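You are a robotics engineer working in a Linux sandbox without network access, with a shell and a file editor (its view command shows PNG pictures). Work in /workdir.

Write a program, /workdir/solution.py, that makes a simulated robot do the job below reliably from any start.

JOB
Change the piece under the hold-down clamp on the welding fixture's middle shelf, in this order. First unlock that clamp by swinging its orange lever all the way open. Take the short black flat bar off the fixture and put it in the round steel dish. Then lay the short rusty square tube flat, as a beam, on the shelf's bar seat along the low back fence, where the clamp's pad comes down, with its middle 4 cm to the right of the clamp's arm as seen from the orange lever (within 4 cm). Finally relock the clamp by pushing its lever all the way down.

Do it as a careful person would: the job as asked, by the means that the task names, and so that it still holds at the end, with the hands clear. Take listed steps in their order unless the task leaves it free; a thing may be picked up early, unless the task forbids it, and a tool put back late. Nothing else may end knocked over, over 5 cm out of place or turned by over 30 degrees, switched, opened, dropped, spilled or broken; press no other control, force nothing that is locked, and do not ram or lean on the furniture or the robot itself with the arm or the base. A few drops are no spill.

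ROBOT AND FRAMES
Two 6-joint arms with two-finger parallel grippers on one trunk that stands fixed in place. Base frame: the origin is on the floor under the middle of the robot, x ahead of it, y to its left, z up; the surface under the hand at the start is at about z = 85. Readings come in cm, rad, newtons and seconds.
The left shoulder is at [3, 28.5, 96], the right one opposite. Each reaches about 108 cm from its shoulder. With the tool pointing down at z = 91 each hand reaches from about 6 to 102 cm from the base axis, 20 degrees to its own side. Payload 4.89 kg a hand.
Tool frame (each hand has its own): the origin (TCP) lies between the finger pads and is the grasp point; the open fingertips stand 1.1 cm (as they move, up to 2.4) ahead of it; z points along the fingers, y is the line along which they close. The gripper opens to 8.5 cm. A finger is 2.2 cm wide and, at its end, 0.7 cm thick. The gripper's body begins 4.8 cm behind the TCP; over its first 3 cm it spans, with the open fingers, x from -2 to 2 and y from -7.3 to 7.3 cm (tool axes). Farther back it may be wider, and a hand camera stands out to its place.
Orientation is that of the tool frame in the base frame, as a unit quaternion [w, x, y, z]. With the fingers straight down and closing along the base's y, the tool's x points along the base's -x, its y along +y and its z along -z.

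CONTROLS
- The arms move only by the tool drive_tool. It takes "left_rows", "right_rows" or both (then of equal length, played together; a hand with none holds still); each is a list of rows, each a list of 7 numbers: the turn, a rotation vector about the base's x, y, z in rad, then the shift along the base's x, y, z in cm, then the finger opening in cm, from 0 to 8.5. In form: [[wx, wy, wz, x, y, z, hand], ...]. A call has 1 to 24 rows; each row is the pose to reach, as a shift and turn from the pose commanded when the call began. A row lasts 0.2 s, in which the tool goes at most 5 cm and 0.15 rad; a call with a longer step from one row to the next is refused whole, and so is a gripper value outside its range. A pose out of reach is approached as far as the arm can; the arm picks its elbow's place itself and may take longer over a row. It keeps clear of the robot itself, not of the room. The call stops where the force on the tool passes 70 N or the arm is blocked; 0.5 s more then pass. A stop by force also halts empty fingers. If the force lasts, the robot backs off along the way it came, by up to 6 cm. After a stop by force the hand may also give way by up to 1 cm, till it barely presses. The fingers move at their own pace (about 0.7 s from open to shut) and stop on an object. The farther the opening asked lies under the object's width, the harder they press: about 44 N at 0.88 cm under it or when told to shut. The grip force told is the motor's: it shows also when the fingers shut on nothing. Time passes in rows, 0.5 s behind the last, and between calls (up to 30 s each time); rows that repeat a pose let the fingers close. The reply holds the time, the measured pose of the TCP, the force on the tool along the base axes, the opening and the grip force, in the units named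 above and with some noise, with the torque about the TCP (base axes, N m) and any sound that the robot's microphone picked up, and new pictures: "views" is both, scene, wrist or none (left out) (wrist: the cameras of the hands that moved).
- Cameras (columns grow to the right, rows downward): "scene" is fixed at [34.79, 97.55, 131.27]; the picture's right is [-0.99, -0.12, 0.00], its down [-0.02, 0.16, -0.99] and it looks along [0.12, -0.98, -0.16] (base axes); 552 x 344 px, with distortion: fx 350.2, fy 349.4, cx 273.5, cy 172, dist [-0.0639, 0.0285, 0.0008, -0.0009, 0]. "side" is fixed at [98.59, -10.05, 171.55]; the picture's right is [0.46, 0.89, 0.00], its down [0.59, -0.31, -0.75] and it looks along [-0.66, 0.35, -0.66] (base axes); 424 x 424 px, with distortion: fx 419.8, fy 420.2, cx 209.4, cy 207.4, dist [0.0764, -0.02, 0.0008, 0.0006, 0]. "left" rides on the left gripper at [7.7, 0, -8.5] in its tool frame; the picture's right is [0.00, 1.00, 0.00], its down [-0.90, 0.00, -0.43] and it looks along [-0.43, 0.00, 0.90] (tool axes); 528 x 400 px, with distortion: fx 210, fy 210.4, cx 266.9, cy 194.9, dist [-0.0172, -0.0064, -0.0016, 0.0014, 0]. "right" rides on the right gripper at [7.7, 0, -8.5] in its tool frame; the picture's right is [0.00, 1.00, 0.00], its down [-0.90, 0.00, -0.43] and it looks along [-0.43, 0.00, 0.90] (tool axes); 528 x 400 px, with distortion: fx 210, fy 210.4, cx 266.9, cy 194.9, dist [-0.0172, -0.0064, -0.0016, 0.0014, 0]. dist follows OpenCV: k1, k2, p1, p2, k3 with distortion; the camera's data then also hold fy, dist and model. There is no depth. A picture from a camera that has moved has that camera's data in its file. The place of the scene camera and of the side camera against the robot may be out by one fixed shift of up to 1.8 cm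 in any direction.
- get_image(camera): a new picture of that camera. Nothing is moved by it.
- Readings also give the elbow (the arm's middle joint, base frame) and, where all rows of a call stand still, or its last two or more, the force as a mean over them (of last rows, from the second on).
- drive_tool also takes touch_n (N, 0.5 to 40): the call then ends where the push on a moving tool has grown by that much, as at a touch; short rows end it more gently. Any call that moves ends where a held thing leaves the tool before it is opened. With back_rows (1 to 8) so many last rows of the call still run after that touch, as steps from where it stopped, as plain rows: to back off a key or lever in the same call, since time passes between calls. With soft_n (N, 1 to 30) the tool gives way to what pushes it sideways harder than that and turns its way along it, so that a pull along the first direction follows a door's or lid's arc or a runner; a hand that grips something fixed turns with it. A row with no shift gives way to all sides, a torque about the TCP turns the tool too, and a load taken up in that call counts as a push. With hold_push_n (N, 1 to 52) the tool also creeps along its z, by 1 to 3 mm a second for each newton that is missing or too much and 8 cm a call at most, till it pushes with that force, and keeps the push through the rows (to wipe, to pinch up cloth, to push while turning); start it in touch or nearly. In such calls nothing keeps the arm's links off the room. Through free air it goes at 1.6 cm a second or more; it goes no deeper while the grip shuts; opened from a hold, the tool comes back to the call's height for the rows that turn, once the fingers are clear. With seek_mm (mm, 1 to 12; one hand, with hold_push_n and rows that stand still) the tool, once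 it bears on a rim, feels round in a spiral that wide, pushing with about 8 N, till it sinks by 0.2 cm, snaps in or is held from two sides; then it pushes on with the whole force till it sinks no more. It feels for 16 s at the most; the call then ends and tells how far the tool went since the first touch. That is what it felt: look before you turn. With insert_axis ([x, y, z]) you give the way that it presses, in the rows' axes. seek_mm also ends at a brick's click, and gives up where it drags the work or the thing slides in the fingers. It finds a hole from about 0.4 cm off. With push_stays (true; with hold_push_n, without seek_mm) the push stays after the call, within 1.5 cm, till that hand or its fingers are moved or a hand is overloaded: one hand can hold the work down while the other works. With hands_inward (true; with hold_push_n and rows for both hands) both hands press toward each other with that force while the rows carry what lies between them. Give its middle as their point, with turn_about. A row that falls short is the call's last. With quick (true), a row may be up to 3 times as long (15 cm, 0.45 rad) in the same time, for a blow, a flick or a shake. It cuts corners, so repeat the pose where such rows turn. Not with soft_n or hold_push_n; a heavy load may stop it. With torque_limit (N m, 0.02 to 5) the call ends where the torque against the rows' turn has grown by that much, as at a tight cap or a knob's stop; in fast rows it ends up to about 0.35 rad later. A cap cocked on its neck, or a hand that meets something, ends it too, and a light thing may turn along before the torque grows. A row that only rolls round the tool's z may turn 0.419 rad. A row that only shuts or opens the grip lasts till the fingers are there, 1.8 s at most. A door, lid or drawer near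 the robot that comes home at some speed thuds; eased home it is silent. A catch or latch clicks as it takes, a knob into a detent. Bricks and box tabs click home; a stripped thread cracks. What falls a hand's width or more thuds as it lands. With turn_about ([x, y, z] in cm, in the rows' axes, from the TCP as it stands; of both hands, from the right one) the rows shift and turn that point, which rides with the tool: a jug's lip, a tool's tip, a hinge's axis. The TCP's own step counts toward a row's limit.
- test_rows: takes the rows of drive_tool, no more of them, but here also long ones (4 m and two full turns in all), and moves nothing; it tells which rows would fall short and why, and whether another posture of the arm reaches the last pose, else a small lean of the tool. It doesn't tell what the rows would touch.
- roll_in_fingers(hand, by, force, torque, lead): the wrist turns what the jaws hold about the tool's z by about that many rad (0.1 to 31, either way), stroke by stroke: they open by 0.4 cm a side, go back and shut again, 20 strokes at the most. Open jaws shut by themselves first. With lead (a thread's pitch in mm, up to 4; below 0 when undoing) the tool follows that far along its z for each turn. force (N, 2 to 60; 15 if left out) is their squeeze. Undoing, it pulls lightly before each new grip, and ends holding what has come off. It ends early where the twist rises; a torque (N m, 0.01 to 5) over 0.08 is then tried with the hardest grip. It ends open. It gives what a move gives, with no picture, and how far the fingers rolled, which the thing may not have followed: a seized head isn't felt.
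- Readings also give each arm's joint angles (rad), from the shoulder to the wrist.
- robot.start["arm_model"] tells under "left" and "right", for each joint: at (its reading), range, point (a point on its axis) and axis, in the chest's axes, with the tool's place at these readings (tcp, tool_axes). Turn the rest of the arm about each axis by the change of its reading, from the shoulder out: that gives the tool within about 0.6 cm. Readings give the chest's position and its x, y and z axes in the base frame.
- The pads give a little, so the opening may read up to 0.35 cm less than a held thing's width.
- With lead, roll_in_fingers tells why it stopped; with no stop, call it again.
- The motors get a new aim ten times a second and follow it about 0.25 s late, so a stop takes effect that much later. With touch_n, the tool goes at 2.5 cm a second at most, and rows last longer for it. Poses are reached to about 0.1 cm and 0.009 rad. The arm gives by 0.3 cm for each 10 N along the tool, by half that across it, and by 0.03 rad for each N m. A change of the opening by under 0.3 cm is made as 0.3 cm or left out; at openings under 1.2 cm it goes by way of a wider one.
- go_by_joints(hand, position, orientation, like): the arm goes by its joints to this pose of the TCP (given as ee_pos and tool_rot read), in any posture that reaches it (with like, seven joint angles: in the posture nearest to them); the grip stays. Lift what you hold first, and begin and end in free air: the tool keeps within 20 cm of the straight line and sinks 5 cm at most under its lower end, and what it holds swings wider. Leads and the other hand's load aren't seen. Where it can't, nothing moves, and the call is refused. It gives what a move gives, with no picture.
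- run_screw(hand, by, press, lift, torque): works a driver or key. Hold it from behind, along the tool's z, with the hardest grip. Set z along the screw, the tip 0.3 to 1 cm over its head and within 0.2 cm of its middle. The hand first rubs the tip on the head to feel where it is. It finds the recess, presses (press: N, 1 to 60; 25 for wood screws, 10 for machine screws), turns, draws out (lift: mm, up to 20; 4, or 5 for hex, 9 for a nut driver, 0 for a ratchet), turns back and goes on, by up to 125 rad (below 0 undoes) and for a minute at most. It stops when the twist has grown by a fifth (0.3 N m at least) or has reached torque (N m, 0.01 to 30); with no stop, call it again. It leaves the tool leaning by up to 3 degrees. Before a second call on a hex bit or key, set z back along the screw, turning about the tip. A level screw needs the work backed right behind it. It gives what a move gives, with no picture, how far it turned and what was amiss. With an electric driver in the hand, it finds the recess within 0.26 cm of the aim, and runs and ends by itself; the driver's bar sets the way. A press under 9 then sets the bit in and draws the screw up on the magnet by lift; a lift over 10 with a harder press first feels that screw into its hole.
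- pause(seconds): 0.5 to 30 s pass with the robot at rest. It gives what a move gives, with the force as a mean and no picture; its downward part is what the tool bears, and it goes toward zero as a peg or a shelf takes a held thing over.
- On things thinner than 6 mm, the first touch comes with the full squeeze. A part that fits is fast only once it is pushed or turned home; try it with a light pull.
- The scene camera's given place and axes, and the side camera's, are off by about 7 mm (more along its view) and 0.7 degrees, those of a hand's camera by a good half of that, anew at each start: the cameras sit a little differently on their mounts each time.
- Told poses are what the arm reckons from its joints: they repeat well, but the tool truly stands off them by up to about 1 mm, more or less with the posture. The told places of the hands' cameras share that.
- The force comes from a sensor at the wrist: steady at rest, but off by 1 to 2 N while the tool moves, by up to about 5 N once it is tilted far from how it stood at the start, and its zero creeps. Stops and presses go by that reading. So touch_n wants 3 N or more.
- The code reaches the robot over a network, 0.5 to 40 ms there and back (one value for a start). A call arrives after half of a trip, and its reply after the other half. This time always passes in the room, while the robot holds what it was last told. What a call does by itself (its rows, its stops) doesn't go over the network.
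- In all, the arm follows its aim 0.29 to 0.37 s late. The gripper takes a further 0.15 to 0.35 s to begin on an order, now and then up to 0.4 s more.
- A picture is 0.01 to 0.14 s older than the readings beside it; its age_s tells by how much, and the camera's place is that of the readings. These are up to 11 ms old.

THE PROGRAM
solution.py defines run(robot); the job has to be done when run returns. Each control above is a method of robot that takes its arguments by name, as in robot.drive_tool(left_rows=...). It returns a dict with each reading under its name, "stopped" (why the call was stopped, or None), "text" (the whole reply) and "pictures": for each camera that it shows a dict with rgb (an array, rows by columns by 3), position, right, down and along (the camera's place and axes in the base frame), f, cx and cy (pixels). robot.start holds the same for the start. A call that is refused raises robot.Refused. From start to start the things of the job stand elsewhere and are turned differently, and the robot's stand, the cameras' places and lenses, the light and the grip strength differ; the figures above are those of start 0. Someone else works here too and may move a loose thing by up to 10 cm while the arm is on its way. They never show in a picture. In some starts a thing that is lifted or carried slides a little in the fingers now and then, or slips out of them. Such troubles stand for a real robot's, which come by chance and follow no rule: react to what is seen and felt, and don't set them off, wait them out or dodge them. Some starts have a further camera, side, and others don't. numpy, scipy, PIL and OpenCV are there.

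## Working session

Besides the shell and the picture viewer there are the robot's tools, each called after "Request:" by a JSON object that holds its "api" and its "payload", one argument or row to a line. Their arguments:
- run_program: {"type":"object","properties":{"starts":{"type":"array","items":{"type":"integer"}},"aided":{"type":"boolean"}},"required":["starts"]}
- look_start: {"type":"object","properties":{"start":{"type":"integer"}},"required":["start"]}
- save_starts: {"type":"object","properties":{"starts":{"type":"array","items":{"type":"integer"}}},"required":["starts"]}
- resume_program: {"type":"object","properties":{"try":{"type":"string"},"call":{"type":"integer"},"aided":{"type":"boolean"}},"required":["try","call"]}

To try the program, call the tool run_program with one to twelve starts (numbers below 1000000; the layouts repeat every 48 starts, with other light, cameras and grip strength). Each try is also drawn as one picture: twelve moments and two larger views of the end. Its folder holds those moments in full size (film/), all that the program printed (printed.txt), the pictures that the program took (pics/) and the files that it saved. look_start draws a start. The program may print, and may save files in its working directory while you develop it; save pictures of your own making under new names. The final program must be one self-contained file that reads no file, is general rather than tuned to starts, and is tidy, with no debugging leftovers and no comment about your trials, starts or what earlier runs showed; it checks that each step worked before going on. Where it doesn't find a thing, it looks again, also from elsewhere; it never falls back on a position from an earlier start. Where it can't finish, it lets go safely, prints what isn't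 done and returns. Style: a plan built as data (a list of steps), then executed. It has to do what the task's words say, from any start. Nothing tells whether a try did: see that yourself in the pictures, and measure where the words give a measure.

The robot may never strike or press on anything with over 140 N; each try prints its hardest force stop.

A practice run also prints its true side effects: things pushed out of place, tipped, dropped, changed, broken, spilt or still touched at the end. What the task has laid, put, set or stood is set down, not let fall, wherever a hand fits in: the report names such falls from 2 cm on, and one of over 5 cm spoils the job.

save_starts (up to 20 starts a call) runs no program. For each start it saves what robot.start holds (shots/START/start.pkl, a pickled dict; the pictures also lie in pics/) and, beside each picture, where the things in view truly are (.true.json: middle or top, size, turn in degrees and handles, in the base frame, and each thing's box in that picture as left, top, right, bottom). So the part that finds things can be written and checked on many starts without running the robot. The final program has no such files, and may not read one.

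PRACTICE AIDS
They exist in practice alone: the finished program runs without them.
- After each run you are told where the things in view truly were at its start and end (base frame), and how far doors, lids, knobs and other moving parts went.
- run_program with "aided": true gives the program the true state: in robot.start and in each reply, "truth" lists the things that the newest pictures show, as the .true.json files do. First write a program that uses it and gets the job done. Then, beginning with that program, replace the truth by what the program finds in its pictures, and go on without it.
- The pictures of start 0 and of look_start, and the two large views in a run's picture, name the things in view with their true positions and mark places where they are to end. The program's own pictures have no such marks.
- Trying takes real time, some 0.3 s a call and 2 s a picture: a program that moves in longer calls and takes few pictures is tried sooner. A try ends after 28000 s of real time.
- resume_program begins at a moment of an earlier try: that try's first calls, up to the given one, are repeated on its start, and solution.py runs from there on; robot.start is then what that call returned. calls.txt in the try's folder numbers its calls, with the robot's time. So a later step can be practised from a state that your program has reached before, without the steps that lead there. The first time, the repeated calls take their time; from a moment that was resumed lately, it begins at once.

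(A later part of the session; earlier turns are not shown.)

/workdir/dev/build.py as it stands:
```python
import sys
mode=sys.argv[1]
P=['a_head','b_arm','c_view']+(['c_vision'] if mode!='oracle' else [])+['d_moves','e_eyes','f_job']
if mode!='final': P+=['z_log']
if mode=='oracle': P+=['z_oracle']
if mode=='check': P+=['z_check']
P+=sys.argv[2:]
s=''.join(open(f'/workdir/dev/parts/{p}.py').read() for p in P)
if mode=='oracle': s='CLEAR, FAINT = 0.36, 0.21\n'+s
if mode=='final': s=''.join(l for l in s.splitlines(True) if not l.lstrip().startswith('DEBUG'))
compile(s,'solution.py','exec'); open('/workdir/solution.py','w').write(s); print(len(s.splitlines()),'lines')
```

Request:
{"api": "run_program", "payload": {
  "starts": [1104,1108,1111,1112,1113,1114,1115,1116,1118,1119,1120,1121]
}}

```text
start 1104: the program ran to its end; ended at 346 s after 135 calls; force stops 0; side effects: none; picture: runs/042_start1104/film.png
truly, at the start (base frame, cm): middle clamp lever middle [47.8, 18.8, 116.8], turned to -0.0 degrees (shut 0.0, open 58.0); flat bar middle [64.0, 15.0, 112.9], turned -90.0 degrees; steel parts dish middle [38.0, -7.2, 87.1], turned -80.0 degrees; rusty tube end middle [36.3, 14.8, 86.3], turned -91.0 degrees; crossbar seat top [65.4, 20.1, 112.3], turned -90.0 degrees; right clamp bar middle [61.3, -11.0, 138.7], turned to 0.0 degrees (shut -1.0, open 82.0); right push clamp lever middle [64.7, -18.6, 133.5], turned to 0.0 degrees (shut 0.0, open 98.0); right clamp lever middle [62.9, -24.5, 138.7], turned to -0.0 degrees (shut 0.0, open 58.0); left clamp bar middle [61.3, 51.2, 138.1], turned to 0.0 degrees (shut -1.0, open 82.0); left push clamp lever middle [62.1, 53.6, 133.6], turned to 98.0 degrees (shut 0.0, open 98.0);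 middle clamp bar middle [61.4, 18.8, 118.2], turned to -0.0 degrees (shut -1.0, open 82.0); left push clamp plunger middle [66.1, 52.0, 133.6], slid to 1.21 (shut -0.1, open 1.4); foot plate middle [65.9, -7.6, 104.8], turned -90.0 degrees
truly, at the end (base frame, cm): middle clamp lever middle [47.8, 18.8, 116.8], turned to -0.0 degrees (shut 0.0, open 58.0); flat bar middle [38.0, -7.2, 87.4], turned -135.0 degrees; steel parts dish middle [38.0, -7.2, 87.1], turned -80.0 degrees; rusty tube end middle [65.3, 14.8, 113.6], turned -90.0 degrees; crossbar seat top [65.4, 20.1, 112.3], turned -90.0 degrees; left clamp bar middle [61.3, 51.2, 138.1], turned to -0.0 degrees (shut -1.0, open 82.0); left push clamp lever middle [62.1, 53.6, 133.6], turned to 98.0 degrees (shut 0.0, open 98.0); left push clamp plunger middle [66.1, 52.0, 133.6], slid to 1.21 (shut -0.1, open 1.4); right clamp lever middle [62.9, -24.5, 138.7], turned to 0.0 degrees (shut 0.0, open 58.0); foot plate middle [32.4, -45.0, 91.3], turned -90.0 degrees; right push clamp lever middle [64.7, -18.6, 133.5], turned to 0.0 degrees (shut 0.0, open 98.0); foot plate middle [33.3, -45.2, 90.7], turned -90.0 degrees; foot plate middle [65.4, 46.8, 104.8], turned -90.0 degrees; middle clamp bar middle [61.4, 18.8, 118.2], turned to 0.0 degrees (shut -1.0, open 82.0); foot plate middle [33.0, -45.2, 90.1], turned -90.0 degrees; foot plate middle [32.5, -45.1, 89.5], turned -88.0 degrees
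truly, parts that move: middle clamp lever turns from 0 (shut) to 58 (open) degrees: -0 at the start, -0 to 57.8 on the way, -0 at the end; right clamp bar turns from -1 (shut) to 82 (open) degrees: 0 at the start, 0 to 0 on the way, -0 at the end; right push clamp lever turns from 0 (shut) to 98 (open) degrees: 0 at the start, 0 to 0 on the way, 0 at the end; right clamp lever turns from 0 (shut) to 58 (open) degrees: -0 at the start, -0 to -0 on the way, 0 at the end; left clamp bar turns from -1 (shut) to 82 (open) degrees: 0 at the start, 0 to 0 on the way, -0 at the end; left push clamp lever turns from 0 (shut) to 98 (open) degrees: 98 at the start, 98 to 98 on the way, 98 at the end; middle clamp bar turns from -1 (shut) to 82 (open) degrees: -0 at the start, -0 to 79.4 on the way, 0 at the end; left push clamp plunger slides from -1 (shut) to 14 (open) mm: 12.1 at the start, 12.1 to 12.1 on the way, 12.1 at the end
The flat bar slipped out of the left hand.
Trying to put the flat bar in the dish: the flat bar has to be taken again.
clock 346.0 calls 135 cpu 61.7

start 1108: the program ran to its end; ended at 338 s after 135 calls; force stops 0; side effects: none; picture: runs/042_start1108/film.png
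truly, at the start (base frame, cm): middle clamp lever middle [47.8, 23.8, 116.8], turned to -0.0 degrees (shut 0.0, open 58.0); flat bar middle [64.0, 20.0, 112.9], turned -90.0 degrees; steel parts dish middle [37.7, -11.4, 87.1], turned -76.0 degrees; rusty tube end middle [41.6, 8.0, 86.3], turned -75.0 degrees; crossbar seat top [65.4, 25.1, 112.3], turned -90.0 degrees; right clamp bar middle [61.3, -6.0, 138.7], turned to 0.0 degrees (shut -1.0, open 82.0); right push clamp lever middle [64.7, -13.6, 133.5], turned to 0.0 degrees (shut 0.0, open 98.0); right clamp lever middle [62.9, -19.5, 138.7], turned to -0.0 degrees (shut 0.0, open 58.0); middle clamp bar middle [61.4, 23.8, 118.2], turned to -0.0 degrees (shut -1.0, open 82.0); left clamp bar middle [61.3, 56.2, 138.1], turned to 0.0 degrees (shut -1.0, open 82.0); left push clamp lever middle [62.1, 58.6, 133.6], turned to 98.0 degrees (shut 0.0, open 98.0); left push clamp plunger middle [66.1, 57.0, 133.6], slid to 1.21 (shut -0.1, open 1.4); foot plate middle [65.9, -2.6, 104.8], turned -90.0 degrees
truly, at the end (base frame, cm): middle clamp lever middle [47.8, 23.8, 116.8], turned to -0.0 degrees (shut 0.0, open 58.0); flat bar middle [37.7, -11.4, 87.4], turned 135.0 degrees; steel parts dish middle [37.7, -11.4, 87.1], turned -76.0 degrees; rusty tube end middle [65.3, 19.8, 113.6], turned 90.0 degrees; crossbar seat top [65.4, 25.1, 112.3], turned -90.0 degrees; left clamp bar middle [61.3, 56.2, 138.1], turned to -0.0 degrees (shut -1.0, open 82.0); left push clamp lever middle [62.1, 58.6, 133.6], turned to 98.0 degrees (shut 0.0, open 98.0); middle clamp bar middle [61.4, 23.8, 118.2], turned to 0.0 degrees (shut -1.0, open 82.0); right clamp lever middle [62.9, -19.5, 138.7], turned to 0.0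 degrees (shut 0.0, open 58.0); foot plate middle [32.4, -40.0, 91.3], turned -90.0 degrees; foot plate middle [65.4, 51.8, 104.8], turned -90.0 degrees; foot plate middle [33.3, -40.2, 90.7], turned -90.0 degrees; foot plate middle [33.0, -40.2, 90.1], turned -90.0 degrees
truly, parts that move: middle clamp lever turns from 0 (shut) to 58 (open) degrees: -0 at the start, -0 to 58 on the way, -0 at the end; right clamp bar turns from -1 (shut) to 82 (open) degrees: 0 at the start, 0 to 0 on the way, -0 at the end; right push clamp lever turns from 0 (shut) to 98 (open) degrees: 0 at the start, 0 to 0 on the way, 0 at the end; right clamp lever turns from 0 (shut) to 58 (open) degrees: -0 at the start, -0 to -0 on the way, 0 at the end; middle clamp bar turns from -1 (shut) to 82 (open) degrees: -0 at the start, -0 to 79.8 on the way, 0 at the end; left clamp bar turns from -1 (shut) to 82 (open) degrees: 0 at the start, 0 to 0 on the way, -0 at the end; left push clamp lever turns from 0 (shut) to 98 (open) degrees: 98 at the start, 98 to 98 on the way, 98 at the end; left push clamp plunger slides from -1 (shut) to 14 (open) mm: 12.1 at the start, 12.1 to 12.1 on the way, 12.1 at the end
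Trying to put the flat bar in the dish: the fingers did not close squarely on the flat bar.
clock 338.4 calls 135 cpu 41.1

start 1111: the program ran to its end; ended at 281 s after 111 calls; force stops 0; side effects: none; picture: runs/042_start1111/film.png
truly, at the start (base frame, cm): middle clamp lever middle [47.8, 23.8, 116.8], turned to -0.0 degrees (shut 0.0, open 58.0); flat bar middle [64.0, 20.0, 112.9], turned -90.0 degrees; steel parts dish middle [39.3, -21.0, 87.1], turned -85.0 degrees; rusty tube end middle [38.5, 31.3, 86.3], turned 35.0 degrees; crossbar seat top [65.4, 25.1, 112.3], turned -90.0 degrees; right clamp bar middle [61.3, -6.0, 138.7], turned to 0.0 degrees (shut -1.0, open 82.0); right push clamp lever middle [64.7, -13.6, 133.5], turned to 0.0 degrees (shut 0.0, open 98.0); right clamp lever middle [62.9, -19.5, 138.7], turned to -0.0 degrees (shut 0.0, open 58.0); left clamp bar middle [61.3, 56.2, 138.1], turned to 0.0 degrees (shut -1.0, open 82.0); middle clamp bar middle [61.4, 23.8, 118.2], turned to -0.0 degrees (shut -1.0, open 82.0); left push clamp lever middle [62.1, 58.6, 133.6], turned to 98.0 degrees (shut 0.0, open 98.0); left push clamp plunger middle [66.1, 57.0, 133.6], slid to 1.21 (shut -0.1, open 1.4); foot plate middle [65.9, -2.6, 104.8], turned -90.0 degrees
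truly, at the end (base frame, cm): middle clamp lever middle [47.8, 23.8, 116.8], turned to -0.0 degrees (shut 0.0, open 58.0); flat bar middle [39.3, -21.1, 87.2], turned -75.0 degrees; steel parts dish middle [39.4, -21.1, 87.1], turned -86.0 degrees; rusty tube end middle [65.3, 19.8, 113.6], turned 90.0 degrees; crossbar seat top [65.4, 25.1, 112.3], turned -90.0 degrees; left clamp bar middle [61.3, 56.2, 138.1], turned to -0.0 degrees (shut -1.0, open 82.0); left push clamp lever middle [62.1, 58.6, 133.6], turned to 98.0 degrees (shut 0.0, open 98.0); left push clamp plunger middle [66.1, 57.0, 133.6], slid to 1.21 (shut -0.1, open 1.4); left clamp lever middle [62.9, 69.7, 138.1], turned to 0.0 degrees (shut 0.0, open 58.0); middle clamp bar middle [61.4, 23.8, 118.2], turned to 0.0 degrees (shut -1.0, open 82.0); right clamp lever middle [62.9, -19.5, 138.7], turned to 0.0 degrees (shut 0.0, open 58.0); foot plate middle [32.4, -40.0, 91.3], turned -90.0 degrees; foot plate middle [65.4, 51.8, 104.8], turned -90.0 degrees; foot plate middle [33.3, -40.2, 90.7], turned -90.0 degrees; foot plate middle [33.0, -40.2, 90.1], turned -90.0 degrees
truly, parts that move: middle clamp lever turns from 0 (shut) to 58 (open) degrees: -0 at the start, -0 to 58 on the way, -0 at the end; right clamp bar turns from -1 (shut) to 82 (open) degrees: 0 at the start, 0 to 0 on the way, -0 at the end; right push clamp lever turns from 0 (shut) to 98 (open) degrees: 0 at the start, 0 to 0 on the way, 0 at the end; right clamp lever turns from 0 (shut) to 58 (open) degrees: -0 at the start, -0 to -0 on the way, 0 at the end; left clamp bar turns from -1 (shut) to 82 (open) degrees: 0 at the start, 0 to 0 on the way, -0 at the end; middle clamp bar turns from -1 (shut) to 82 (open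) degrees: -0 at the start, -0 to 79.8 on the way, 0 at the end; left push clamp lever turns from 0 (shut) to 98 (open) degrees: 98 at the start, 98 to 98 on the way, 98 at the end; left push clamp plunger slides from -1 (shut) to 14 (open) mm: 12.1 at the start, 12.1 to 12.1 on the way, 12.1 at the end
clock 280.6 calls 111 cpu 38.1

start 1112: the program ran to its end; ended at 269 s after 106 calls; force stops 0; side effects: none; picture: runs/042_start1112/film.png
truly, at the start (base frame, cm): middle clamp lever middle [42.8, 23.8, 116.8], turned to -0.0 degrees (shut 0.0, open 58.0); flat bar middle [59.0, 20.0, 112.9], turned -90.0 degrees; steel parts dish middle [32.7, -20.9, 87.1], turned 171.0 degrees; rusty tube end middle [30.9, 17.7, 86.3], turned -72.0 degrees; crossbar seat top [60.4, 25.1, 112.3], turned -90.0 degrees; right clamp bar middle [56.3, -6.0, 138.7], turned to 0.0 degrees (shut -1.0, open 82.0); right push clamp lever middle [59.7, -13.6, 133.5], turned to 0.0 degrees (shut 0.0, open 98.0); right clamp lever middle [57.9, -19.5, 138.7], turned to -0.0 degrees (shut 0.0, open 58.0); middle clamp bar middle [56.4, 23.8, 118.2], turned to -0.0 degrees (shut -1.0, open 82.0); left push clamp plunger middle [61.1, 57.0, 133.6], slid to 1.21 (shut -0.1, open 1.4); foot plate middle [60.9, -2.6, 104.8], turned -90.0 degrees
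truly, at the end (base frame, cm): middle clamp lever middle [42.8, 23.8, 116.8], turned to -0.0 degrees (shut 0.0, open 58.0); flat bar middle [32.7, -20.6, 87.4], turned 119.0 degrees; steel parts dish middle [32.6, -20.6, 87.1], turned 169.0 degrees; rusty tube end middle [60.4, 19.8, 113.6], turned -90.0 degrees; crossbar seat top [60.4, 25.1, 112.3], turned -90.0 degrees; middle clamp bar middle [56.4, 23.8, 118.2], turned to 0.0 degrees (shut -1.0, open 82.0); right clamp lever middle [57.9, -19.5, 138.7], turned to 0.0 degrees (shut 0.0, open 58.0); foot plate middle [60.4, 51.8, 104.8], turned -90.0 degrees; foot plate middle [27.4, -40.0, 91.3], turned -90.0 degrees; foot plate middle [28.3, -40.2, 90.7], turned -90.0 degrees; foot plate middle [28.0, -40.2, 90.1], turned -90.0 degrees
truly, parts that move: middle clamp lever turns from 0 (shut) to 58 (open) degrees: -0 at the start, -0 to 57.9 on the way, -0 at the end; right clamp bar turns from -1 (shut) to 82 (open) degrees: 0 at the start, 0 to 0 on the way, -0 at the end; right push clamp lever turns from 0 (shut) to 98 (open) degrees: 0 at the start, 0 to 0 on the way, 0 at the end; right clamp lever turns from 0 (shut) to 58 (open) degrees: -0 at the start, -0 to -0 on the way, 0 at the end; middle clamp bar turns from -1 (shut) to 82 (open) degrees: -0 at the start, -0 to 79.6 on the way, 0 at the end; left push clamp plunger slides from -1 (shut) to 14 (open) mm: 12.1 at the start, 12.1 to 12.1 on the way, 12.1 at the end; left clamp bar turns from -1 (shut) to 82 (open) degrees: 0 at the start, 0 to 0 on the way, -0 at the end; left push clamp lever turns from 0 (shut) to 98 (open) degrees: 98 at the start, 98 to 98 on the way, 98 at the end
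clock 268.8 calls 106 cpu 36.8

start 1113: the program ran to its end; ended at 265 s after 105 calls; force stops 0; side effects: none; picture: runs/042_start1113/film.png
truly, at the start (base frame, cm): middle clamp lever middle [52.8, 18.8, 116.8], turned to -0.0 degrees (shut 0.0, open 58.0); flat bar middle [69.0, 15.0, 112.9], turned -90.0 degrees; steel parts dish middle [38.5, -14.8, 87.1], turned 178.0 degrees; rusty tube end middle [34.2, 17.8, 86.3], turned -63.0 degrees; crossbar seat top [70.4, 20.1, 112.3], turned -90.0 degrees; right clamp bar middle [66.3, -11.0, 138.7], turned to 0.0 degrees (shut -1.0, open 82.0); right push clamp lever middle [69.7, -18.6, 133.5], turned to 0.0 degrees (shut 0.0, open 98.0); right clamp lever middle [67.9, -24.5, 138.7], turned to -0.0 degrees (shut 0.0, open 58.0); left clamp bar middle [66.3, 51.2, 138.1], turned to 0.0 degrees (shut -1.0, open 82.0); middle clamp bar middle [66.4, 18.8, 118.2], turned to -0.0 degrees (shut -1.0, open 82.0); left push clamp lever middle [67.1, 53.6, 133.6], turned to 98.0 degrees (shut 0.0, open 98.0); left push clamp plunger middle [71.1, 52.0, 133.6], slid to 1.21 (shut -0.1, open 1.4)
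truly, at the end (base frame, cm): middle clamp lever middle [52.8, 18.8, 116.8], turned to -0.0 degrees (shut 0.0, open 58.0); flat bar middle [38.5, -14.8, 87.3], turned 135.0 degrees; steel parts dish middle [38.5, -14.8, 87.1], turned 178.0 degrees; rusty tube end middle [70.3, 14.9, 113.6], turned -90.0 degrees; crossbar seat top [70.4, 20.1, 112.3], turned -90.0 degrees; left clamp bar middle [66.3, 51.2, 138.1], turned to -0.0 degrees (shut -1.0, open 82.0); left push clamp lever middle [67.1, 53.6, 133.6], turned to 98.0 degrees (shut 0.0, open 98.0); left push clamp plunger middle [71.1, 52.0, 133.6], slid to 1.21 (shut -0.1, open 1.4); left clamp lever middle [67.9, 64.7, 138.1], turned to 0.0 degrees (shut 0.0, open 58.0); right clamp lever middle [67.9, -24.5, 138.7], turned to 0.0 degrees (shut 0.0, open 58.0); foot plate middle [37.4, -45.0, 91.3], turned -90.0 degrees; foot plate middle [38.3, -45.2, 90.7], turned -90.0 degrees; foot plate middle [38.0, -45.2, 90.1], turned -90.0 degrees; foot plate middle [37.5, -45.1, 89.5], turned -88.0 degrees
truly, parts that move: middle clamp lever turns from 0 (shut) to 58 (open) degrees: -0 at the start, -0 to 58 on the way, -0 at the end; right clamp bar turns from -1 (shut) to 82 (open) degrees: 0 at the start, 0 to 0 on the way, -0 at the end; right push clamp lever turns from 0 (shut) to 98 (open) degrees: 0 at the start, 0 to 0 on the way, 0 at the end; right clamp lever turns from 0 (shut) to 58 (open) degrees: -0 at the start, -0 to -0 on the way, 0 at the end; left clamp bar turns from -1 (shut) to 82 (open) degrees: 0 at the start, 0 to 0 on the way, -0 at the end; middle clamp bar turns from -1 (shut) to 82 (open) degrees: -0 at the start, -0 to 79.8 on the way, 0 at the end; left push clamp lever turns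 from 0 (shut) to 98 (open) degrees: 98 at the start, 98 to 98 on the way, 98 at the end; left push clamp plunger slides from -1 (shut) to 14 (open) mm: 12.1 at the start, 12.1 to 12.1 on the way, 12.1 at the end
clock 265.3 calls 105 cpu 36.6

start 1114: the program ran to its end; ended at 313 s after 123 calls; force stops 0; side effects: none; picture: runs/042_start1114/film.png
truly, at the start (base frame, cm): middle clamp lever middle [42.8, 18.8, 116.8], turned to -0.0 degrees (shut 0.0, open 58.0); flat bar middle [59.0, 15.0, 112.9], turned -90.0 degrees; steel parts dish middle [30.4, -18.5, 87.1], turned 69.0 degrees; rusty tube end middle [22.9, 2.0, 86.3], turned -95.0 degrees; crossbar seat top [60.4, 20.1, 112.3], turned -90.0 degrees; right clamp bar middle [56.3, -11.0, 138.7], turned to 0.0 degrees (shut -1.0, open 82.0); right push clamp plunger middle [61.1, -10.6, 133.5], slid to 0.0 (shut -0.1, open 1.4); right push clamp lever middle [59.7, -18.6, 133.5], turned to 0.0 degrees (shut 0.0, open 98.0); right clamp lever middle [57.9, -24.5, 138.7], turned to -0.0 degrees (shut 0.0, open 58.0); left clamp bar middle [56.3, 51.2, 138.1], turned to 0.0 degrees (shut -1.0, open 82.0); left push clamp lever middle [57.1, 53.6, 133.6], turned to 98.0 degrees (shut 0.0, open 98.0); middle clamp bar middle [56.4, 18.8, 118.2], turned to -0.0 degrees (shut -1.0, open 82.0); foot plate middle [60.9, -7.6, 104.8], turned -90.0 degrees; left clamp lever middle [57.9, 64.7, 138.1], turned to -0.0 degrees (shut 0.0, open 58.0)
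truly, at the end (base frame, cm): middle clamp lever middle [42.8, 18.8, 116.8], turned to -0.0 degrees (shut 0.0, open 58.0); flat bar middle [30.4, -18.5, 87.4], turned 150.0 degrees; steel parts dish middle [30.4, -18.5, 87.1], turned 69.0 degrees; rusty tube end middle [60.4, 14.7, 113.6], turned 90.0 degrees; crossbar seat top [60.4, 20.1, 112.3], turned -90.0 degrees; right clamp lever middle [57.9, -24.5, 138.7], turned to 0.0 degrees (shut 0.0, open 58.0); right push clamp lever middle [59.7, -18.6, 133.5], turned to 0.0 degrees (shut 0.0, open 98.0); foot plate middle [60.4, 46.8, 104.8], turned -90.0 degrees; middle clamp bar middle [56.4, 18.8, 118.2], turned to 0.0 degrees (shut -1.0, open 82.0); foot plate middle [27.4, -45.0, 91.3], turned -90.0 degrees; foot plate middle [28.3, -45.2, 90.7], turned -90.0 degrees; right clamp bar middle [56.3, -11.0, 138.7], turned to -0.0 degrees (shut -1.0, open 82.0); foot plate middle [28.0, -45.2, 90.1], turned -90.0 degrees; foot plate middle [27.5, -45.1, 89.5], turned -88.0 degrees
truly, parts that move: middle clamp lever turns from 0 (shut) to 58 (open) degrees: -0 at the start, -0 to 58 on the way, -0 at the end; right clamp bar turns from -1 (shut) to 82 (open) degrees: 0 at the start, 0 to 0 on the way, -0 at the end; right push clamp plunger slides from -1 (shut) to 14 (open) mm: 0 at the start, 0 to 0 on the way, 0 at the end; right push clamp lever turns from 0 (shut) to 98 (open) degrees: 0 at the start, 0 to 0 on the way, 0 at the end; right clamp lever turns from 0 (shut) to 58 (open) degrees: -0 at the start, -0 to -0 on the way, 0 at the end; left clamp bar turns from -1 (shut) to 82 (open) degrees: 0 at the start, 0 to 0 on the way, -0 at the end; left push clamp lever turns from 0 (shut) to 98 (open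) degrees: 98 at the start, 98 to 98 on the way, 98 at the end; middle clamp bar turns from -1 (shut) to 82 (open) degrees: -0 at the start, -0 to 79.7 on the way, 0 at the end
Trying to lay the tube on the bar seat: the fingers did not close squarely on the square tube.
clock 312.6 calls 123 cpu 44.6

start 1115: the program ran to its end; ended at 273 s after 108 calls; force stops 0; side effects: none; picture: runs/042_start1115/film.png
truly, at the start (base frame, cm): middle clamp lever middle [62.8, 18.8, 116.8], turned to -0.0 degrees (shut 0.0, open 58.0); flat bar middle [79.0, 15.0, 112.9], turned -90.0 degrees; steel parts dish middle [48.8, -27.9, 87.1], turned -104.0 degrees; rusty tube end middle [53.5, 26.1, 86.3], turned -64.0 degrees; crossbar seat top [80.4, 20.1, 112.3], turned -90.0 degrees; right clamp bar middle [76.3, -11.0, 138.7], turned to 0.0 degrees (shut -1.0, open 82.0); right clamp lever middle [77.9, -24.5, 138.7], turned to -0.0 degrees (shut 0.0, open 58.0); right push clamp lever middle [79.7, -18.6, 133.5], turned to 0.0 degrees (shut 0.0, open 98.0); middle clamp bar middle [76.4, 18.8, 118.2], turned to -0.0 degrees (shut -1.0, open 82.0); left clamp bar middle [76.3, 51.2, 138.1], turned to 0.0 degrees (shut -1.0, open 82.0)
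truly, at the end (base frame, cm): middle clamp lever middle [62.8, 18.8, 116.8], turned to -0.0 degrees (shut 0.0, open 58.0); flat bar middle [48.7, -27.9, 87.3], turned 135.0 degrees; steel parts dish middle [48.8, -27.9, 87.1], turned -104.0 degrees; rusty tube end middle [80.4, 14.8, 113.6], turned -90.0 degrees; crossbar seat top [80.4, 20.1, 112.3], turned -90.0 degrees; left clamp bar middle [76.3, 51.2, 138.1], turned to -0.0 degrees (shut -1.0, open 82.0)
truly, parts that move: middle clamp lever turns from 0 (shut) to 58 (open) degrees: -0 at the start, -0 to 57.9 on the way, -0 at the end; right clamp bar turns from -1 (shut) to 82 (open) degrees: 0 at the start, 0 to 0 on the way, -0 at the end; right clamp lever turns from 0 (shut) to 58 (open) degrees: -0 at the start, -0 to -0 on the way, 0 at the end; right push clamp lever turns from 0 (shut) to 98 (open) degrees: 0 at the start, 0 to 0 on the way, 0 at the end; middle clamp bar turns from -1 (shut) to 82 (open) degrees: -0 at the start, -0 to 79.6 on the way, 0 at the end; left clamp bar turns from -1 (shut) to 82 (open) degrees: 0 at the start, 0 to 0 on the way, -0 at the end; left push clamp lever turns from 0 (shut) to 98 (open) degrees: 98 at the start, 98 to 98 on the way, 98 at the end; torch trigger slides from 0 (shut) to 5 (open) mm: -0 at the start, -0 to -0 on the way, -0 at the end
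clock 272.7 calls 108 cpu 37.4

start 1116: the program ran to its end; ended at 268 s after 107 calls; force stops 0; side effects: none; picture: runs/042_start1116/film.png
truly, at the start (base frame, cm): middle clamp lever middle [62.8, 18.8, 116.8], turned to -0.0 degrees (shut 0.0, open 58.0); flat bar middle [79.0, 15.0, 112.9], turned -90.0 degrees; steel parts dish middle [47.5, -29.3, 87.1], turned -94.0 degrees; rusty tube end middle [46.7, 21.8, 86.3], turned -128.0 degrees; crossbar seat top [80.4, 20.1, 112.3], turned -90.0 degrees; right clamp bar middle [76.3, -11.0, 138.7], turned to 0.0 degrees (shut -1.0, open 82.0); right clamp lever middle [77.9, -24.5, 138.7], turned to -0.0 degrees (shut 0.0, open 58.0); right push clamp lever middle [79.7, -18.6, 133.5], turned to 0.0 degrees (shut 0.0, open 98.0); middle clamp bar middle [76.4, 18.8, 118.2], turned to -0.0 degrees (shut -1.0, open 82.0); left clamp bar middle [76.3, 51.2, 138.1], turned to 0.0 degrees (shut -1.0, open 82.0)
truly, at the end (base frame, cm): middle clamp lever middle [62.8, 18.8, 116.8], turned to -0.0 degrees (shut 0.0, open 58.0); flat bar middle [47.5, -29.3, 87.4], turned 135.0 degrees; steel parts dish middle [47.5, -29.3, 87.1], turned -94.0 degrees; rusty tube end middle [80.3, 14.9, 113.6], turned -91.0 degrees; crossbar seat top [80.4, 20.1, 112.3], turned -90.0 degrees; left clamp bar middle [76.3, 51.2, 138.1], turned to -0.0 degrees (shut -1.0, open 82.0)
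truly, parts that move: middle clamp lever turns from 0 (shut) to 58 (open) degrees: -0 at the start, -0 to 57.9 on the way, -0 at the end; right clamp bar turns from -1 (shut) to 82 (open) degrees: 0 at the start, 0 to 0 on the way, -0 at the end; right clamp lever turns from 0 (shut) to 58 (open) degrees: -0 at the start, -0 to -0 on the way, 0 at the end; right push clamp lever turns from 0 (shut) to 98 (open) degrees: 0 at the start, 0 to 0 on the way, 0 at the end; middle clamp bar turns from -1 (shut) to 82 (open) degrees: -0 at the start, -0 to 79.5 on the way, 0 at the end; left clamp bar turns from -1 (shut) to 82 (open) degrees: 0 at the start, 0 to 0 on the way, -0 at the end; left push clamp lever turns from 0 (shut) to 98 (open) degrees: 98 at the start, 98 to 98 on the way, 98 at the end; torch trigger slides from 0 (shut) to 5 (open) mm: -0 at the start, -0 to -0 on the way, -0 at the end
clock 268.1 calls 107 cpu 34.9

start 1118: the program ran to its end; ended at 268 s after 107 calls; force stops 0; side effects: none; picture: runs/042_start1118/film.png
truly, at the start (base frame, cm): middle clamp lever middle [47.8, 13.8, 116.8], turned to -0.0 degrees (shut 0.0, open 58.0); flat bar middle [64.0, 10.0, 112.9], turned -90.0 degrees; steel parts dish middle [31.8, -18.3, 87.1], turned 21.0 degrees; rusty tube end middle [32.2, 7.5, 86.3], turned -148.0 degrees; crossbar seat top [65.4, 15.1, 112.3], turned -90.0 degrees; right clamp bar middle [61.3, -16.0, 138.7], turned to 0.0 degrees (shut -1.0, open 82.0); right push clamp plunger middle [66.1, -15.6, 133.5], slid to 0.0 (shut -0.1, open 1.4); right push clamp lever middle [64.7, -23.6, 133.5], turned to 0.0 degrees (shut 0.0, open 98.0); right clamp lever middle [62.9, -29.5, 138.7], turned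 to -0.0 degrees (shut 0.0, open 58.0); middle clamp bar middle [61.4, 13.8, 118.2], turned to -0.0 degrees (shut -1.0, open 82.0); left clamp bar middle [61.3, 46.2, 138.1], turned to 0.0 degrees (shut -1.0, open 82.0); left push clamp lever middle [62.1, 48.6, 133.6], turned to 98.0 degrees (shut 0.0, open 98.0); left push clamp plunger middle [66.1, 47.0, 133.6], slid to 1.21 (shut -0.1, open 1.4)
truly, at the end (base frame, cm): middle clamp lever middle [47.8, 13.8, 116.8], turned to -0.0 degrees (shut 0.0, open 58.0); flat bar middle [31.8, -18.3, 87.4], turned 120.0 degrees; steel parts dish middle [31.8, -18.3, 87.1], turned 21.0 degrees; rusty tube end middle [65.3, 9.8, 113.6], turned -90.0 degrees; crossbar seat top [65.4, 15.1, 112.3], turned -90.0 degrees; left clamp bar middle [61.3, 46.2, 138.1], turned to -0.0 degrees (shut -1.0, open 82.0); left push clamp lever middle [62.1, 48.6, 133.6], turned to 98.0 degrees (shut 0.0, open 98.0); left clamp lever middle [62.9, 59.7, 138.1], turned to 0.0 degrees (shut 0.0, open 58.0); right clamp lever middle [62.9, -29.5, 138.7], turned to 0.0 degrees (shut 0.0, open 58.0); right push clamp lever middle [64.7, -23.6, 133.5], turned to 0.0 degrees (shut 0.0, open 98.0); foot plate middle [32.4, -50.0, 91.3], turned -90.0 degrees; right clamp bar middle [61.3, -16.0, 138.7], turned to -0.0 degrees (shut -1.0, open 82.0); foot plate middle [33.3, -50.2, 90.7], turned -90.0 degrees; foot plate middle [33.0, -50.2, 90.1], turned -90.0 degrees; foot plate middle [65.4, 41.8, 104.8], turned -90.0 degrees; foot plate middle [32.5, -50.1, 89.5], turned -88.0 degrees
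truly, parts that move: middle clamp lever turns from 0 (shut) to 58 (open) degrees: -0 at the start, -0 to 58 on the way, -0 at the end; right clamp bar turns from -1 (shut) to 82 (open) degrees: 0 at the start, 0 to 0 on the way, -0 at the end; right push clamp plunger slides from -1 (shut) to 14 (open) mm: 0 at the start, 0 to 0 on the way, -0 at the end; right push clamp lever turns from 0 (shut) to 98 (open) degrees: 0 at the start, 0 to 0 on the way, 0 at the end; right clamp lever turns from 0 (shut) to 58 (open) degrees: -0 at the start, -0 to -0 on the way, 0 at the end; middle clamp bar turns from -1 (shut) to 82 (open) degrees: -0 at the start, -0 to 79.8 on the way, 0 at the end; left clamp bar turns from -1 (shut) to 82 (open) degrees: 0 at the start, 0 to 0 on the way, -0 at the end; left push clamp lever turns from 0 (shut) to 98 (open) degrees: 98 at the start, 98 to 98 on the way, 98 at the end
clock 268.4 calls 107 cpu 38.2

start 1119: the program ran to its end; ended at 267 s after 107 calls; force stops 0; side effects: none; picture: runs/042_start1119/film.png
truly, at the start (base frame, cm): middle clamp lever middle [62.8, 18.8, 116.8], turned to -0.0 degrees (shut 0.0, open 58.0); flat bar middle [79.0, 15.0, 112.9], turned -90.0 degrees; steel parts dish middle [53.0, -17.4, 87.1], turned -99.0 degrees; rusty tube end middle [54.5, 22.0, 86.3], turned -49.0 degrees; crossbar seat top [80.4, 20.1, 112.3], turned -90.0 degrees; right clamp bar middle [76.3, -11.0, 138.7], turned to 0.0 degrees (shut -1.0, open 82.0); right clamp lever middle [77.9, -24.5, 138.7], turned to -0.0 degrees (shut 0.0, open 58.0)
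truly, at the end (base frame, cm): middle clamp lever middle [62.8, 18.8, 116.8], turned to -0.0 degrees (shut 0.0, open 58.0); flat bar middle [53.0, -17.5, 87.2], turned -60.0 degrees; steel parts dish middle [53.0, -17.4, 87.1], turned -99.0 degrees; rusty tube end middle [80.3, 14.9, 113.6], turned 90.0 degrees; crossbar seat top [80.4, 20.1, 112.3], turned -90.0 degrees
truly, parts that move: middle clamp lever turns from 0 (shut) to 58 (open) degrees: -0 at the start, -0 to 58 on the way, -0 at the end; right clamp bar turns from -1 (shut) to 82 (open) degrees: 0 at the start, 0 to 0 on the way, -0 at the end; right clamp lever turns from 0 (shut) to 58 (open) degrees: -0 at the start, -0 to -0 on the way, 0 at the end; middle clamp bar turns from -1 (shut) to 82 (open) degrees: -0 at the start, -0 to 79.8 on the way, 0 at the end; left clamp bar turns from -1 (shut) to 82 (open) degrees: 0 at the start, 0 to 0 on the way, -0 at the end; left push clamp lever turns from 0 (shut) to 98 (open) degrees: 98 at the start, 98 to 98 on the way, 98 at the end; torch trigger slides from 0 (shut) to 5 (open) mm: -0 at the start, -0 to -0 on the way, -0 at the end
clock 267.0 calls 107 cpu 35.8

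start 1120: the program ran to its end; ended at 309 s after 126 calls; force stops 0; side effects: none; picture: runs/042_start1120/film.png
truly, at the start (base frame, cm): middle clamp lever middle [47.8, 23.8, 116.8], turned to -0.0 degrees (shut 0.0, open 58.0); flat bar middle [64.0, 20.0, 112.9], turned -90.0 degrees; steel parts dish middle [37.6, -8.2, 87.1], turned -21.0 degrees; rusty tube end middle [29.8, 14.7, 86.3], turned 153.0 degrees; crossbar seat top [65.4, 25.1, 112.3], turned -90.0 degrees; right clamp bar middle [61.3, -6.0, 138.7], turned to 0.0 degrees (shut -1.0, open 82.0); right push clamp lever middle [64.7, -13.6, 133.5], turned to 0.0 degrees (shut 0.0, open 98.0); right clamp lever middle [62.9, -19.5, 138.7], turned to -0.0 degrees (shut 0.0, open 58.0); left clamp bar middle [61.3, 56.2, 138.1], turned to 0.0 degrees (shut -1.0, open 82.0); middle clamp bar middle [61.4, 23.8, 118.2], turned to -0.0 degrees (shut -1.0, open 82.0); left push clamp lever middle [62.1, 58.6, 133.6], turned to 98.0 degrees (shut 0.0, open 98.0); left push clamp plunger middle [66.1, 57.0, 133.6], slid to 1.21 (shut -0.1, open 1.4); foot plate middle [65.9, -2.6, 104.8], turned -90.0 degrees
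truly, at the end (base frame, cm): middle clamp lever middle [47.8, 23.8, 116.8], turned to -0.0 degrees (shut 0.0, open 58.0); flat bar middle [37.8, -8.2, 87.4], turned -105.0 degrees; steel parts dish middle [37.6, -8.2, 87.1], turned -21.0 degrees; rusty tube end middle [65.4, 19.7, 113.6], turned -90.0 degrees; crossbar seat top [65.4, 25.1, 112.3], turned -90.0 degrees; left clamp bar middle [61.3, 56.2, 138.1], turned to -0.0 degrees (shut -1.0, open 82.0); left push clamp lever middle [62.1, 58.6, 133.6], turned to 98.0 degrees (shut 0.0, open 98.0); left push clamp plunger middle [66.1, 57.0, 133.6], slid to 1.21 (shut -0.1, open 1.4); left clamp lever middle [62.9, 69.7, 138.1], turned to 0.0 degrees (shut 0.0, open 58.0); middle clamp bar middle [61.4, 23.8, 118.2], turned to 0.0 degrees (shut -1.0, open 82.0); right clamp lever middle [62.9, -19.5, 138.7], turned to 0.0 degrees (shut 0.0, open 58.0); foot plate middle [32.4, -40.0, 91.3], turned -90.0 degrees; foot plate middle [65.4, 51.8, 104.8], turned -90.0 degrees; foot plate middle [33.3, -40.2, 90.7], turned -90.0 degrees; foot plate middle [33.0, -40.2, 90.1], turned -90.0 degrees
truly, parts that move: middle clamp lever turns from 0 (shut) to 58 (open) degrees: -0 at the start, -0 to 57.9 on the way, -0 at the end; right clamp bar turns from -1 (shut) to 82 (open) degrees: 0 at the start, 0 to 0 on the way, -0 at the end; right push clamp lever turns from 0 (shut) to 98 (open) degrees: 0 at the start, 0 to 0 on the way, 0 at the end; right clamp lever turns from 0 (shut) to 58 (open) degrees: -0 at the start, -0 to -0 on the way, 0 at the end; left clamp bar turns from -1 (shut) to 82 (open) degrees: 0 at the start, 0 to 0 on the way, -0 at the end; middle clamp bar turns from -1 (shut) to 82 (open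) degrees: -0 at the start, -0 to 79.6 on the way, 0 at the end; left push clamp lever turns from 0 (shut) to 98 (open) degrees: 98 at the start, 98 to 98 on the way, 98 at the end; left push clamp plunger slides from -1 (shut) to 14 (open) mm: 12.1 at the start, 12.1 to 12.1 on the way, 12.1 at the end
The square tube slipped out of the left hand.
Trying to lay the tube on the bar seat: the square tube has to be taken again.
clock 309.2 calls 126 cpu 47.3

start 1121: the program ran to its end; ended at 280 s after 108 calls; force stops 0; side effects: none; picture: runs/042_start1121/film.png
truly, at the start (base frame, cm): middle clamp lever middle [42.8, 23.8, 116.8], turned to -0.0 degrees (shut 0.0, open 58.0); flat bar middle [59.0, 20.0, 112.9], turned -90.0 degrees; steel parts dish middle [26.5, -24.4, 87.1], turned 102.0 degrees; rusty tube end middle [38.9, 1.9, 86.3], turned -116.0 degrees; crossbar seat top [60.4, 25.1, 112.3], turned -90.0 degrees; right clamp bar middle [56.3, -6.0, 138.7], turned to 0.0 degrees (shut -1.0, open 82.0); right push clamp plunger middle [61.1, -5.6, 133.5], slid to 0.0 (shut -0.1, open 1.4); right push clamp lever middle [59.7, -13.6, 133.5], turned to 0.0 degrees (shut 0.0, open 98.0); right clamp lever middle [57.9, -19.5, 138.7], turned to -0.0 degrees (shut 0.0, open 58.0); middle clamp bar middle [56.4, 23.8, 118.2], turned to -0.0 degrees (shut -1.0, open 82.0); left clamp bar middle [56.3, 56.2, 138.1], turned to 0.0 degrees (shut -1.0, open 82.0); left push clamp lever middle [57.1, 58.6, 133.6], turned to 98.0 degrees (shut 0.0, open 98.0); left push clamp plunger middle [61.1, 57.0, 133.6], slid to 1.21 (shut -0.1, open 1.4); foot plate middle [60.9, -2.6, 104.8], turned -90.0 degrees; welding fixture middle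 [58.7, 24.8, 115.6], turned -90.0 degrees; left clamp lever middle [57.9, 69.7, 138.1], turned to -0.0 degrees (shut 0.0, open 58.0)
truly, at the end (base frame, cm): middle clamp lever middle [42.8, 23.8, 116.8], turned to -0.0 degrees (shut 0.0, open 58.0); flat bar middle [26.5, -24.0, 87.0], turned 86.0 degrees; steel parts dish middle [26.5, -24.0, 87.1], turned 99.0 degrees; rusty tube end middle [60.4, 19.8, 113.6], turned -90.0 degrees; crossbar seat top [60.4, 25.1, 112.3], turned -90.0 degrees; left clamp bar middle [56.3, 56.2, 138.1], turned to -0.0 degrees (shut -1.0, open 82.0); left push clamp lever middle [57.1, 58.6, 133.6], turned to 98.0 degrees (shut 0.0, open 98.0); left push clamp plunger middle [61.1, 57.0, 133.6], slid to 1.21 (shut -0.1, open 1.4); left clamp lever middle [57.9, 69.7, 138.1], turned to 0.0 degrees (shut 0.0, open 58.0); middle clamp bar middle [56.4, 23.8, 118.2], turned to 0.0 degrees (shut -1.0, open 82.0); foot plate middle [60.4, 51.8, 104.8], turned -90.0 degrees; foot plate middle [27.4, -40.0, 91.3], turned -90.0 degrees; foot plate middle [28.3, -40.2, 90.7], turned -90.0 degrees; foot plate middle [28.0, -40.2, 90.1], turned -90.0 degrees
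truly, parts that move: middle clamp lever turns from 0 (shut) to 58 (open) degrees: -0 at the start, -0 to 58 on the way, -0 at the end; right clamp bar turns from -1 (shut) to 82 (open) degrees: 0 at the start, 0 to 0 on the way, -0 at the end; right push clamp plunger slides from -1 (shut) to 14 (open) mm: 0 at the start, 0 to 0 on the way, 0 at the end; right push clamp lever turns from 0 (shut) to 98 (open) degrees: 0 at the start, 0 to 0 on the way, 0 at the end; right clamp lever turns from 0 (shut) to 58 (open) degrees: -0 at the start, -0 to -0 on the way, 0 at the end; middle clamp bar turns from -1 (shut) to 82 (open) degrees: -0 at the start, -0 to 79.7 on the way, 0 at the end; left clamp bar turns from -1 (shut) to 82 (open) degrees: 0 at the start, 0 to 0 on the way, -0 at the end; left push clamp lever turns from 0 (shut) to 98 (open) degrees: 98 at the start, 98 to 98 on the way, 98 at the end
clock 280.1 calls 108 cpu 35.3
```

```bash
cd /workdir; for s in 1104 1108 1114 1120; do echo == $s; grep -v "route\|look \[" runs/042_start$s/log.txt | grep -B7 -A4 "^Trying" | cut -c1-170; done
```

```text
== 1104
    feel False [35] left at [ 8.89 -7.4  -4.2 ] err [-0.03 -0.05  0.07] F [0.12 0.03 0.58] w 5.41
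    fingers 0.0 [37] left at [ 8.91 -7.41 -4.17] err [-0.01 -0.06  0.1 ] F [0.   0.19 0.73] w 3.2 ff 43.7
    feel False [39] left at [ 8.24 -8.35 -2.25] err [0.03 0.   0.02] F [ 0.51  0.28 -4.18] w 3.2
      [40] stop: stopped in row 6 (left hand): the held thing left the tool [] F [0.3, 0.1, 0.1] at [  7.04 -10.49  -2.11]
    feel True [40] left at [  7.04 -10.49  -2.11] err [0. 0. 0.] F [0.3 0.1 0.1] w 0.0
The flat bar slipped out of the left hand.
    feel False [42] left at [  6.64 -10.49   2.8 ] err [ 0.05  0.   -0.07] F [ 0.07 -0.01 -0.63] w 0.0
Trying to put the flat bar in the dish: the flat bar has to be taken again.
    travel [44] left at [-27.52   4.31  -3.69] err [-0.02  0.03  0.02] F [ 0.4 -0.7 -0.4] w 8.51 z [ 0.26  0.   -0.97] clk 107.4
    travel [46] left at [-20.19 -14.08  -2.05] err [ 0.03 -0.08 -0.02] F [0.3 0.3 0. ] w 8.51 z [ 0.  0. -1.] clk 110.6
    travel [48] left at [-19.34 -34.23  -2.02] err [-0.07  0.04  0.01] F [ 0.6  0.3 -0.2] w 8.51 z [ 0.  0. -1.] clk 113.7
    travel [50] left at [ -8.24 -10.22  12.31] err [0.02 0.03 0.03] F [ 0.  -1.5 -1.6] w 8.51 z [ 0.47  0.34 -0.82] clk 128.5
== 1108
    travel [31] left at [ 8.52 -7.71  1.75] err [0.04 0.06 0.02] F [ 0.1 -0.6 -0.4] w 5.4 z [ 0.12 -0.   -0.99] clk 79.2
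    feel False [34] left at [ 8.96 -7.26 -2.81] err [ 0.03  0.02 -0.04] F [-0.25 -0.51  0.26] w 5.4
    feel False [35] left at [ 8.95 -7.24 -4.32] err [ 0.02  0.04 -0.05] F [ 0.33 -0.26  0.06] w 5.4
    fingers 0.0 [37] left at [ 8.95 -7.24 -4.31] err [ 0.02  0.04 -0.04] F [ 0.39 -0.19  0.13] w 0.0 ff 26.9
    fingers 5.4 [39] left at [ 8.95 -7.24 -4.31] err [0. 0. 0.] F [ 0.44 -0.22  0.16] w 5.45 ff 0.0
    feel False [40] left at [ 8.94 -7.25 -2.76] err [0.01 0.03 0.01] F [ 0.   -0.16 -0.72] w 5.45
    feel False [41] left at [ 8.48 -7.73  1.76] err [0.05 0.05 0.03] F [ 0.64 -0.01 -0.73] w 5.45
Trying to put the flat bar in the dish: the fingers did not close squarely on the flat bar.
    travel [42] left at [ 3.59 -4.94 13.58] err [-0.02 -0.05 -0.  ] F [ 1.1 -0.6 -0.8] w 8.53 z [ 0.25 -0.   -0.97] clk 99.0
    travel [44] left at [ 0.63 -7.5  12.38] err [-0.   -0.02  0.03] F [-0.6 -0.8  0.3] w 8.53 z [ 0.25  0.34 -0.91] clk 102.7
    PUSH flat bar [ 5.67  0.59 -6.2 ] -6.0 ('left', 'z', array([ 0.4 , -0.77, -0.5 ]), 'x', array([ 0.23, -0.44,  0.87]))
    travel [48] left at [ 3.19 15.23 -1.23] err [-0.04 -0.01 -0.03] F [ 4.  -1.1  0.1] w 0.0 z [ 0.4  -0.77 -0.5 ] clk 114.6
== 1114
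    travel [59] left at [-27.36 -19.82 -22.52] err [ 0.04 -0.01 -0.01] F [0.3 0.4 0.3] w 4.67 z [-0.  0. -1.] clk 152.6
    feel False [62] left at [-27.22 -19.99 -28.75] err [ 0.03 -0.01  0.06] F [ 0.61 -0.12  0.72] w 4.67
    feel False [63] left at [-27.22 -19.98 -31.52] err [ 0.03 -0.   -0.01] F [ 0.38 -0.27  0.07] w 4.67
    fingers 0.0 [65] left at [-27.22 -19.98 -31.51] err [ 0.03 -0.    0.  ] F [ 0.39 -0.27  0.03] w 0.0 ff 25.3
    fingers 4.7 [67] left at [-27.22 -19.98 -31.51] err [0. 0. 0.] F [ 0.46 -0.25  0.02] w 4.67 ff 0.0
    feel False [68] left at [-27.26 -19.97 -28.81] err [-0.01  0.01  0.  ] F [ 0.11  0.2  -0.16] w 4.67
    feel False [69] left at [-27.3  -19.92 -22.51] err [-0.05  0.06  0.  ] F [ 0.16  0.4  -0.37] w 4.67
Trying to lay the tube on the bar seat: the fingers did not close squarely on the square tube.
    travel [70] left at [-26.28 -17.02 -15.26] err [ 0.02 -0.03  0.01] F [ 0.3 -0.2 -0.1] w 8.51 z [-0.01 -0.   -1.  ] clk 176.6
    travel [72] left at [-23.29 -21.53 -15.74] err [0.02 0.01 0.  ] F [ 0.7 -0.3  0.5] w 8.51 z [ 0.26  0.   -0.97] clk 180.5
    LIFT square tube [-19.27 -22.06 -32.85] left grip [ 3.   -0.    1.34] z [-0.  0. -1.] spot [10.48 -4.   -5.55]
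    travel [75] left at [-19.48 -19.06 -22.5 ] err [-0.03 -0.    0.01] F [ 0.4 -0.3  0.5] w 4.71 z [ 0. -0. -1.] clk 193.2
== 1120
    feel False [60] left at [-27.88  -7.84 -28.83] err [-0.02 -0.   -0.02] F [ 0.1   0.01 -0.17] w 4.73
    feel False [61] left at [-27.86  -7.88 -31.53] err [ 0.   -0.04 -0.02] F [ 0.5  -0.17  0.03] w 4.73
    fingers 0.0 [63] left at [-27.86  -7.88 -31.53] err [ 0.   -0.04 -0.02] F [-0.03 -0.06  0.82] w 2.55 ff 36.5
      [65] stop: stopped in row 8 (left hand): the held thing left the tool [] F [0.0, 0.0, -0.5] at [-27.88  -7.86 -28.77]
    feel True [65] left at [-27.88  -7.86 -28.77] err [0. 0. 0.] F [-0.17  0.05 -0.52] w 0.0
The square tube slipped out of the left hand.
    feel False [67] left at [-27.83  -7.81 -23.75] err [0.02 0.06 0.02] F [-0.32  0.11 -0.39] w 0.0
Trying to lay the tube on the bar seat: the square tube has to be taken again.
    travel [68] left at [-27.55   4.25  -3.75] err [-0.05 -0.03 -0.04] F [-0.2  0.5 -0.9] w 8.51 z [ 0.26  0.   -0.97] clk 168.1
    travel [70] left at [-20.21 -13.99  -1.99] err [0.01 0.01 0.04] F [-0.1  0.7 -0.4] w 8.51 z [-0. -0. -1.] clk 171.4
    travel [72] left at [-19.27 -34.3   -2.05] err [ 0.   -0.03 -0.02] F [-0.4  0.1 -0.4] w 8.51 z [ 0.    0.01 -1.  ] clk 174.4
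    travel [74] left at [-24.5   -8.89 -15.29] err [-0.    0.04 -0.02] F [ 0.1 -0.4  0.2] w 8.51 z [-0.01  0.   -1.  ] clk 183.2
```

```bash
cd /workdir && export OMP_NUM_THREADS=1 OPENBLAS_NUM_THREADS=1 && python dev/build.py final && python dev/lint.py; awk 'length>120' solution.py; grep -n "DEBUG\|truth" solution.py; wc solution.py; diff -rq dev/parts dev/parts_v8
```

```text
1799 lines
undefined set()
 1799 11483 91834 solution.py
```

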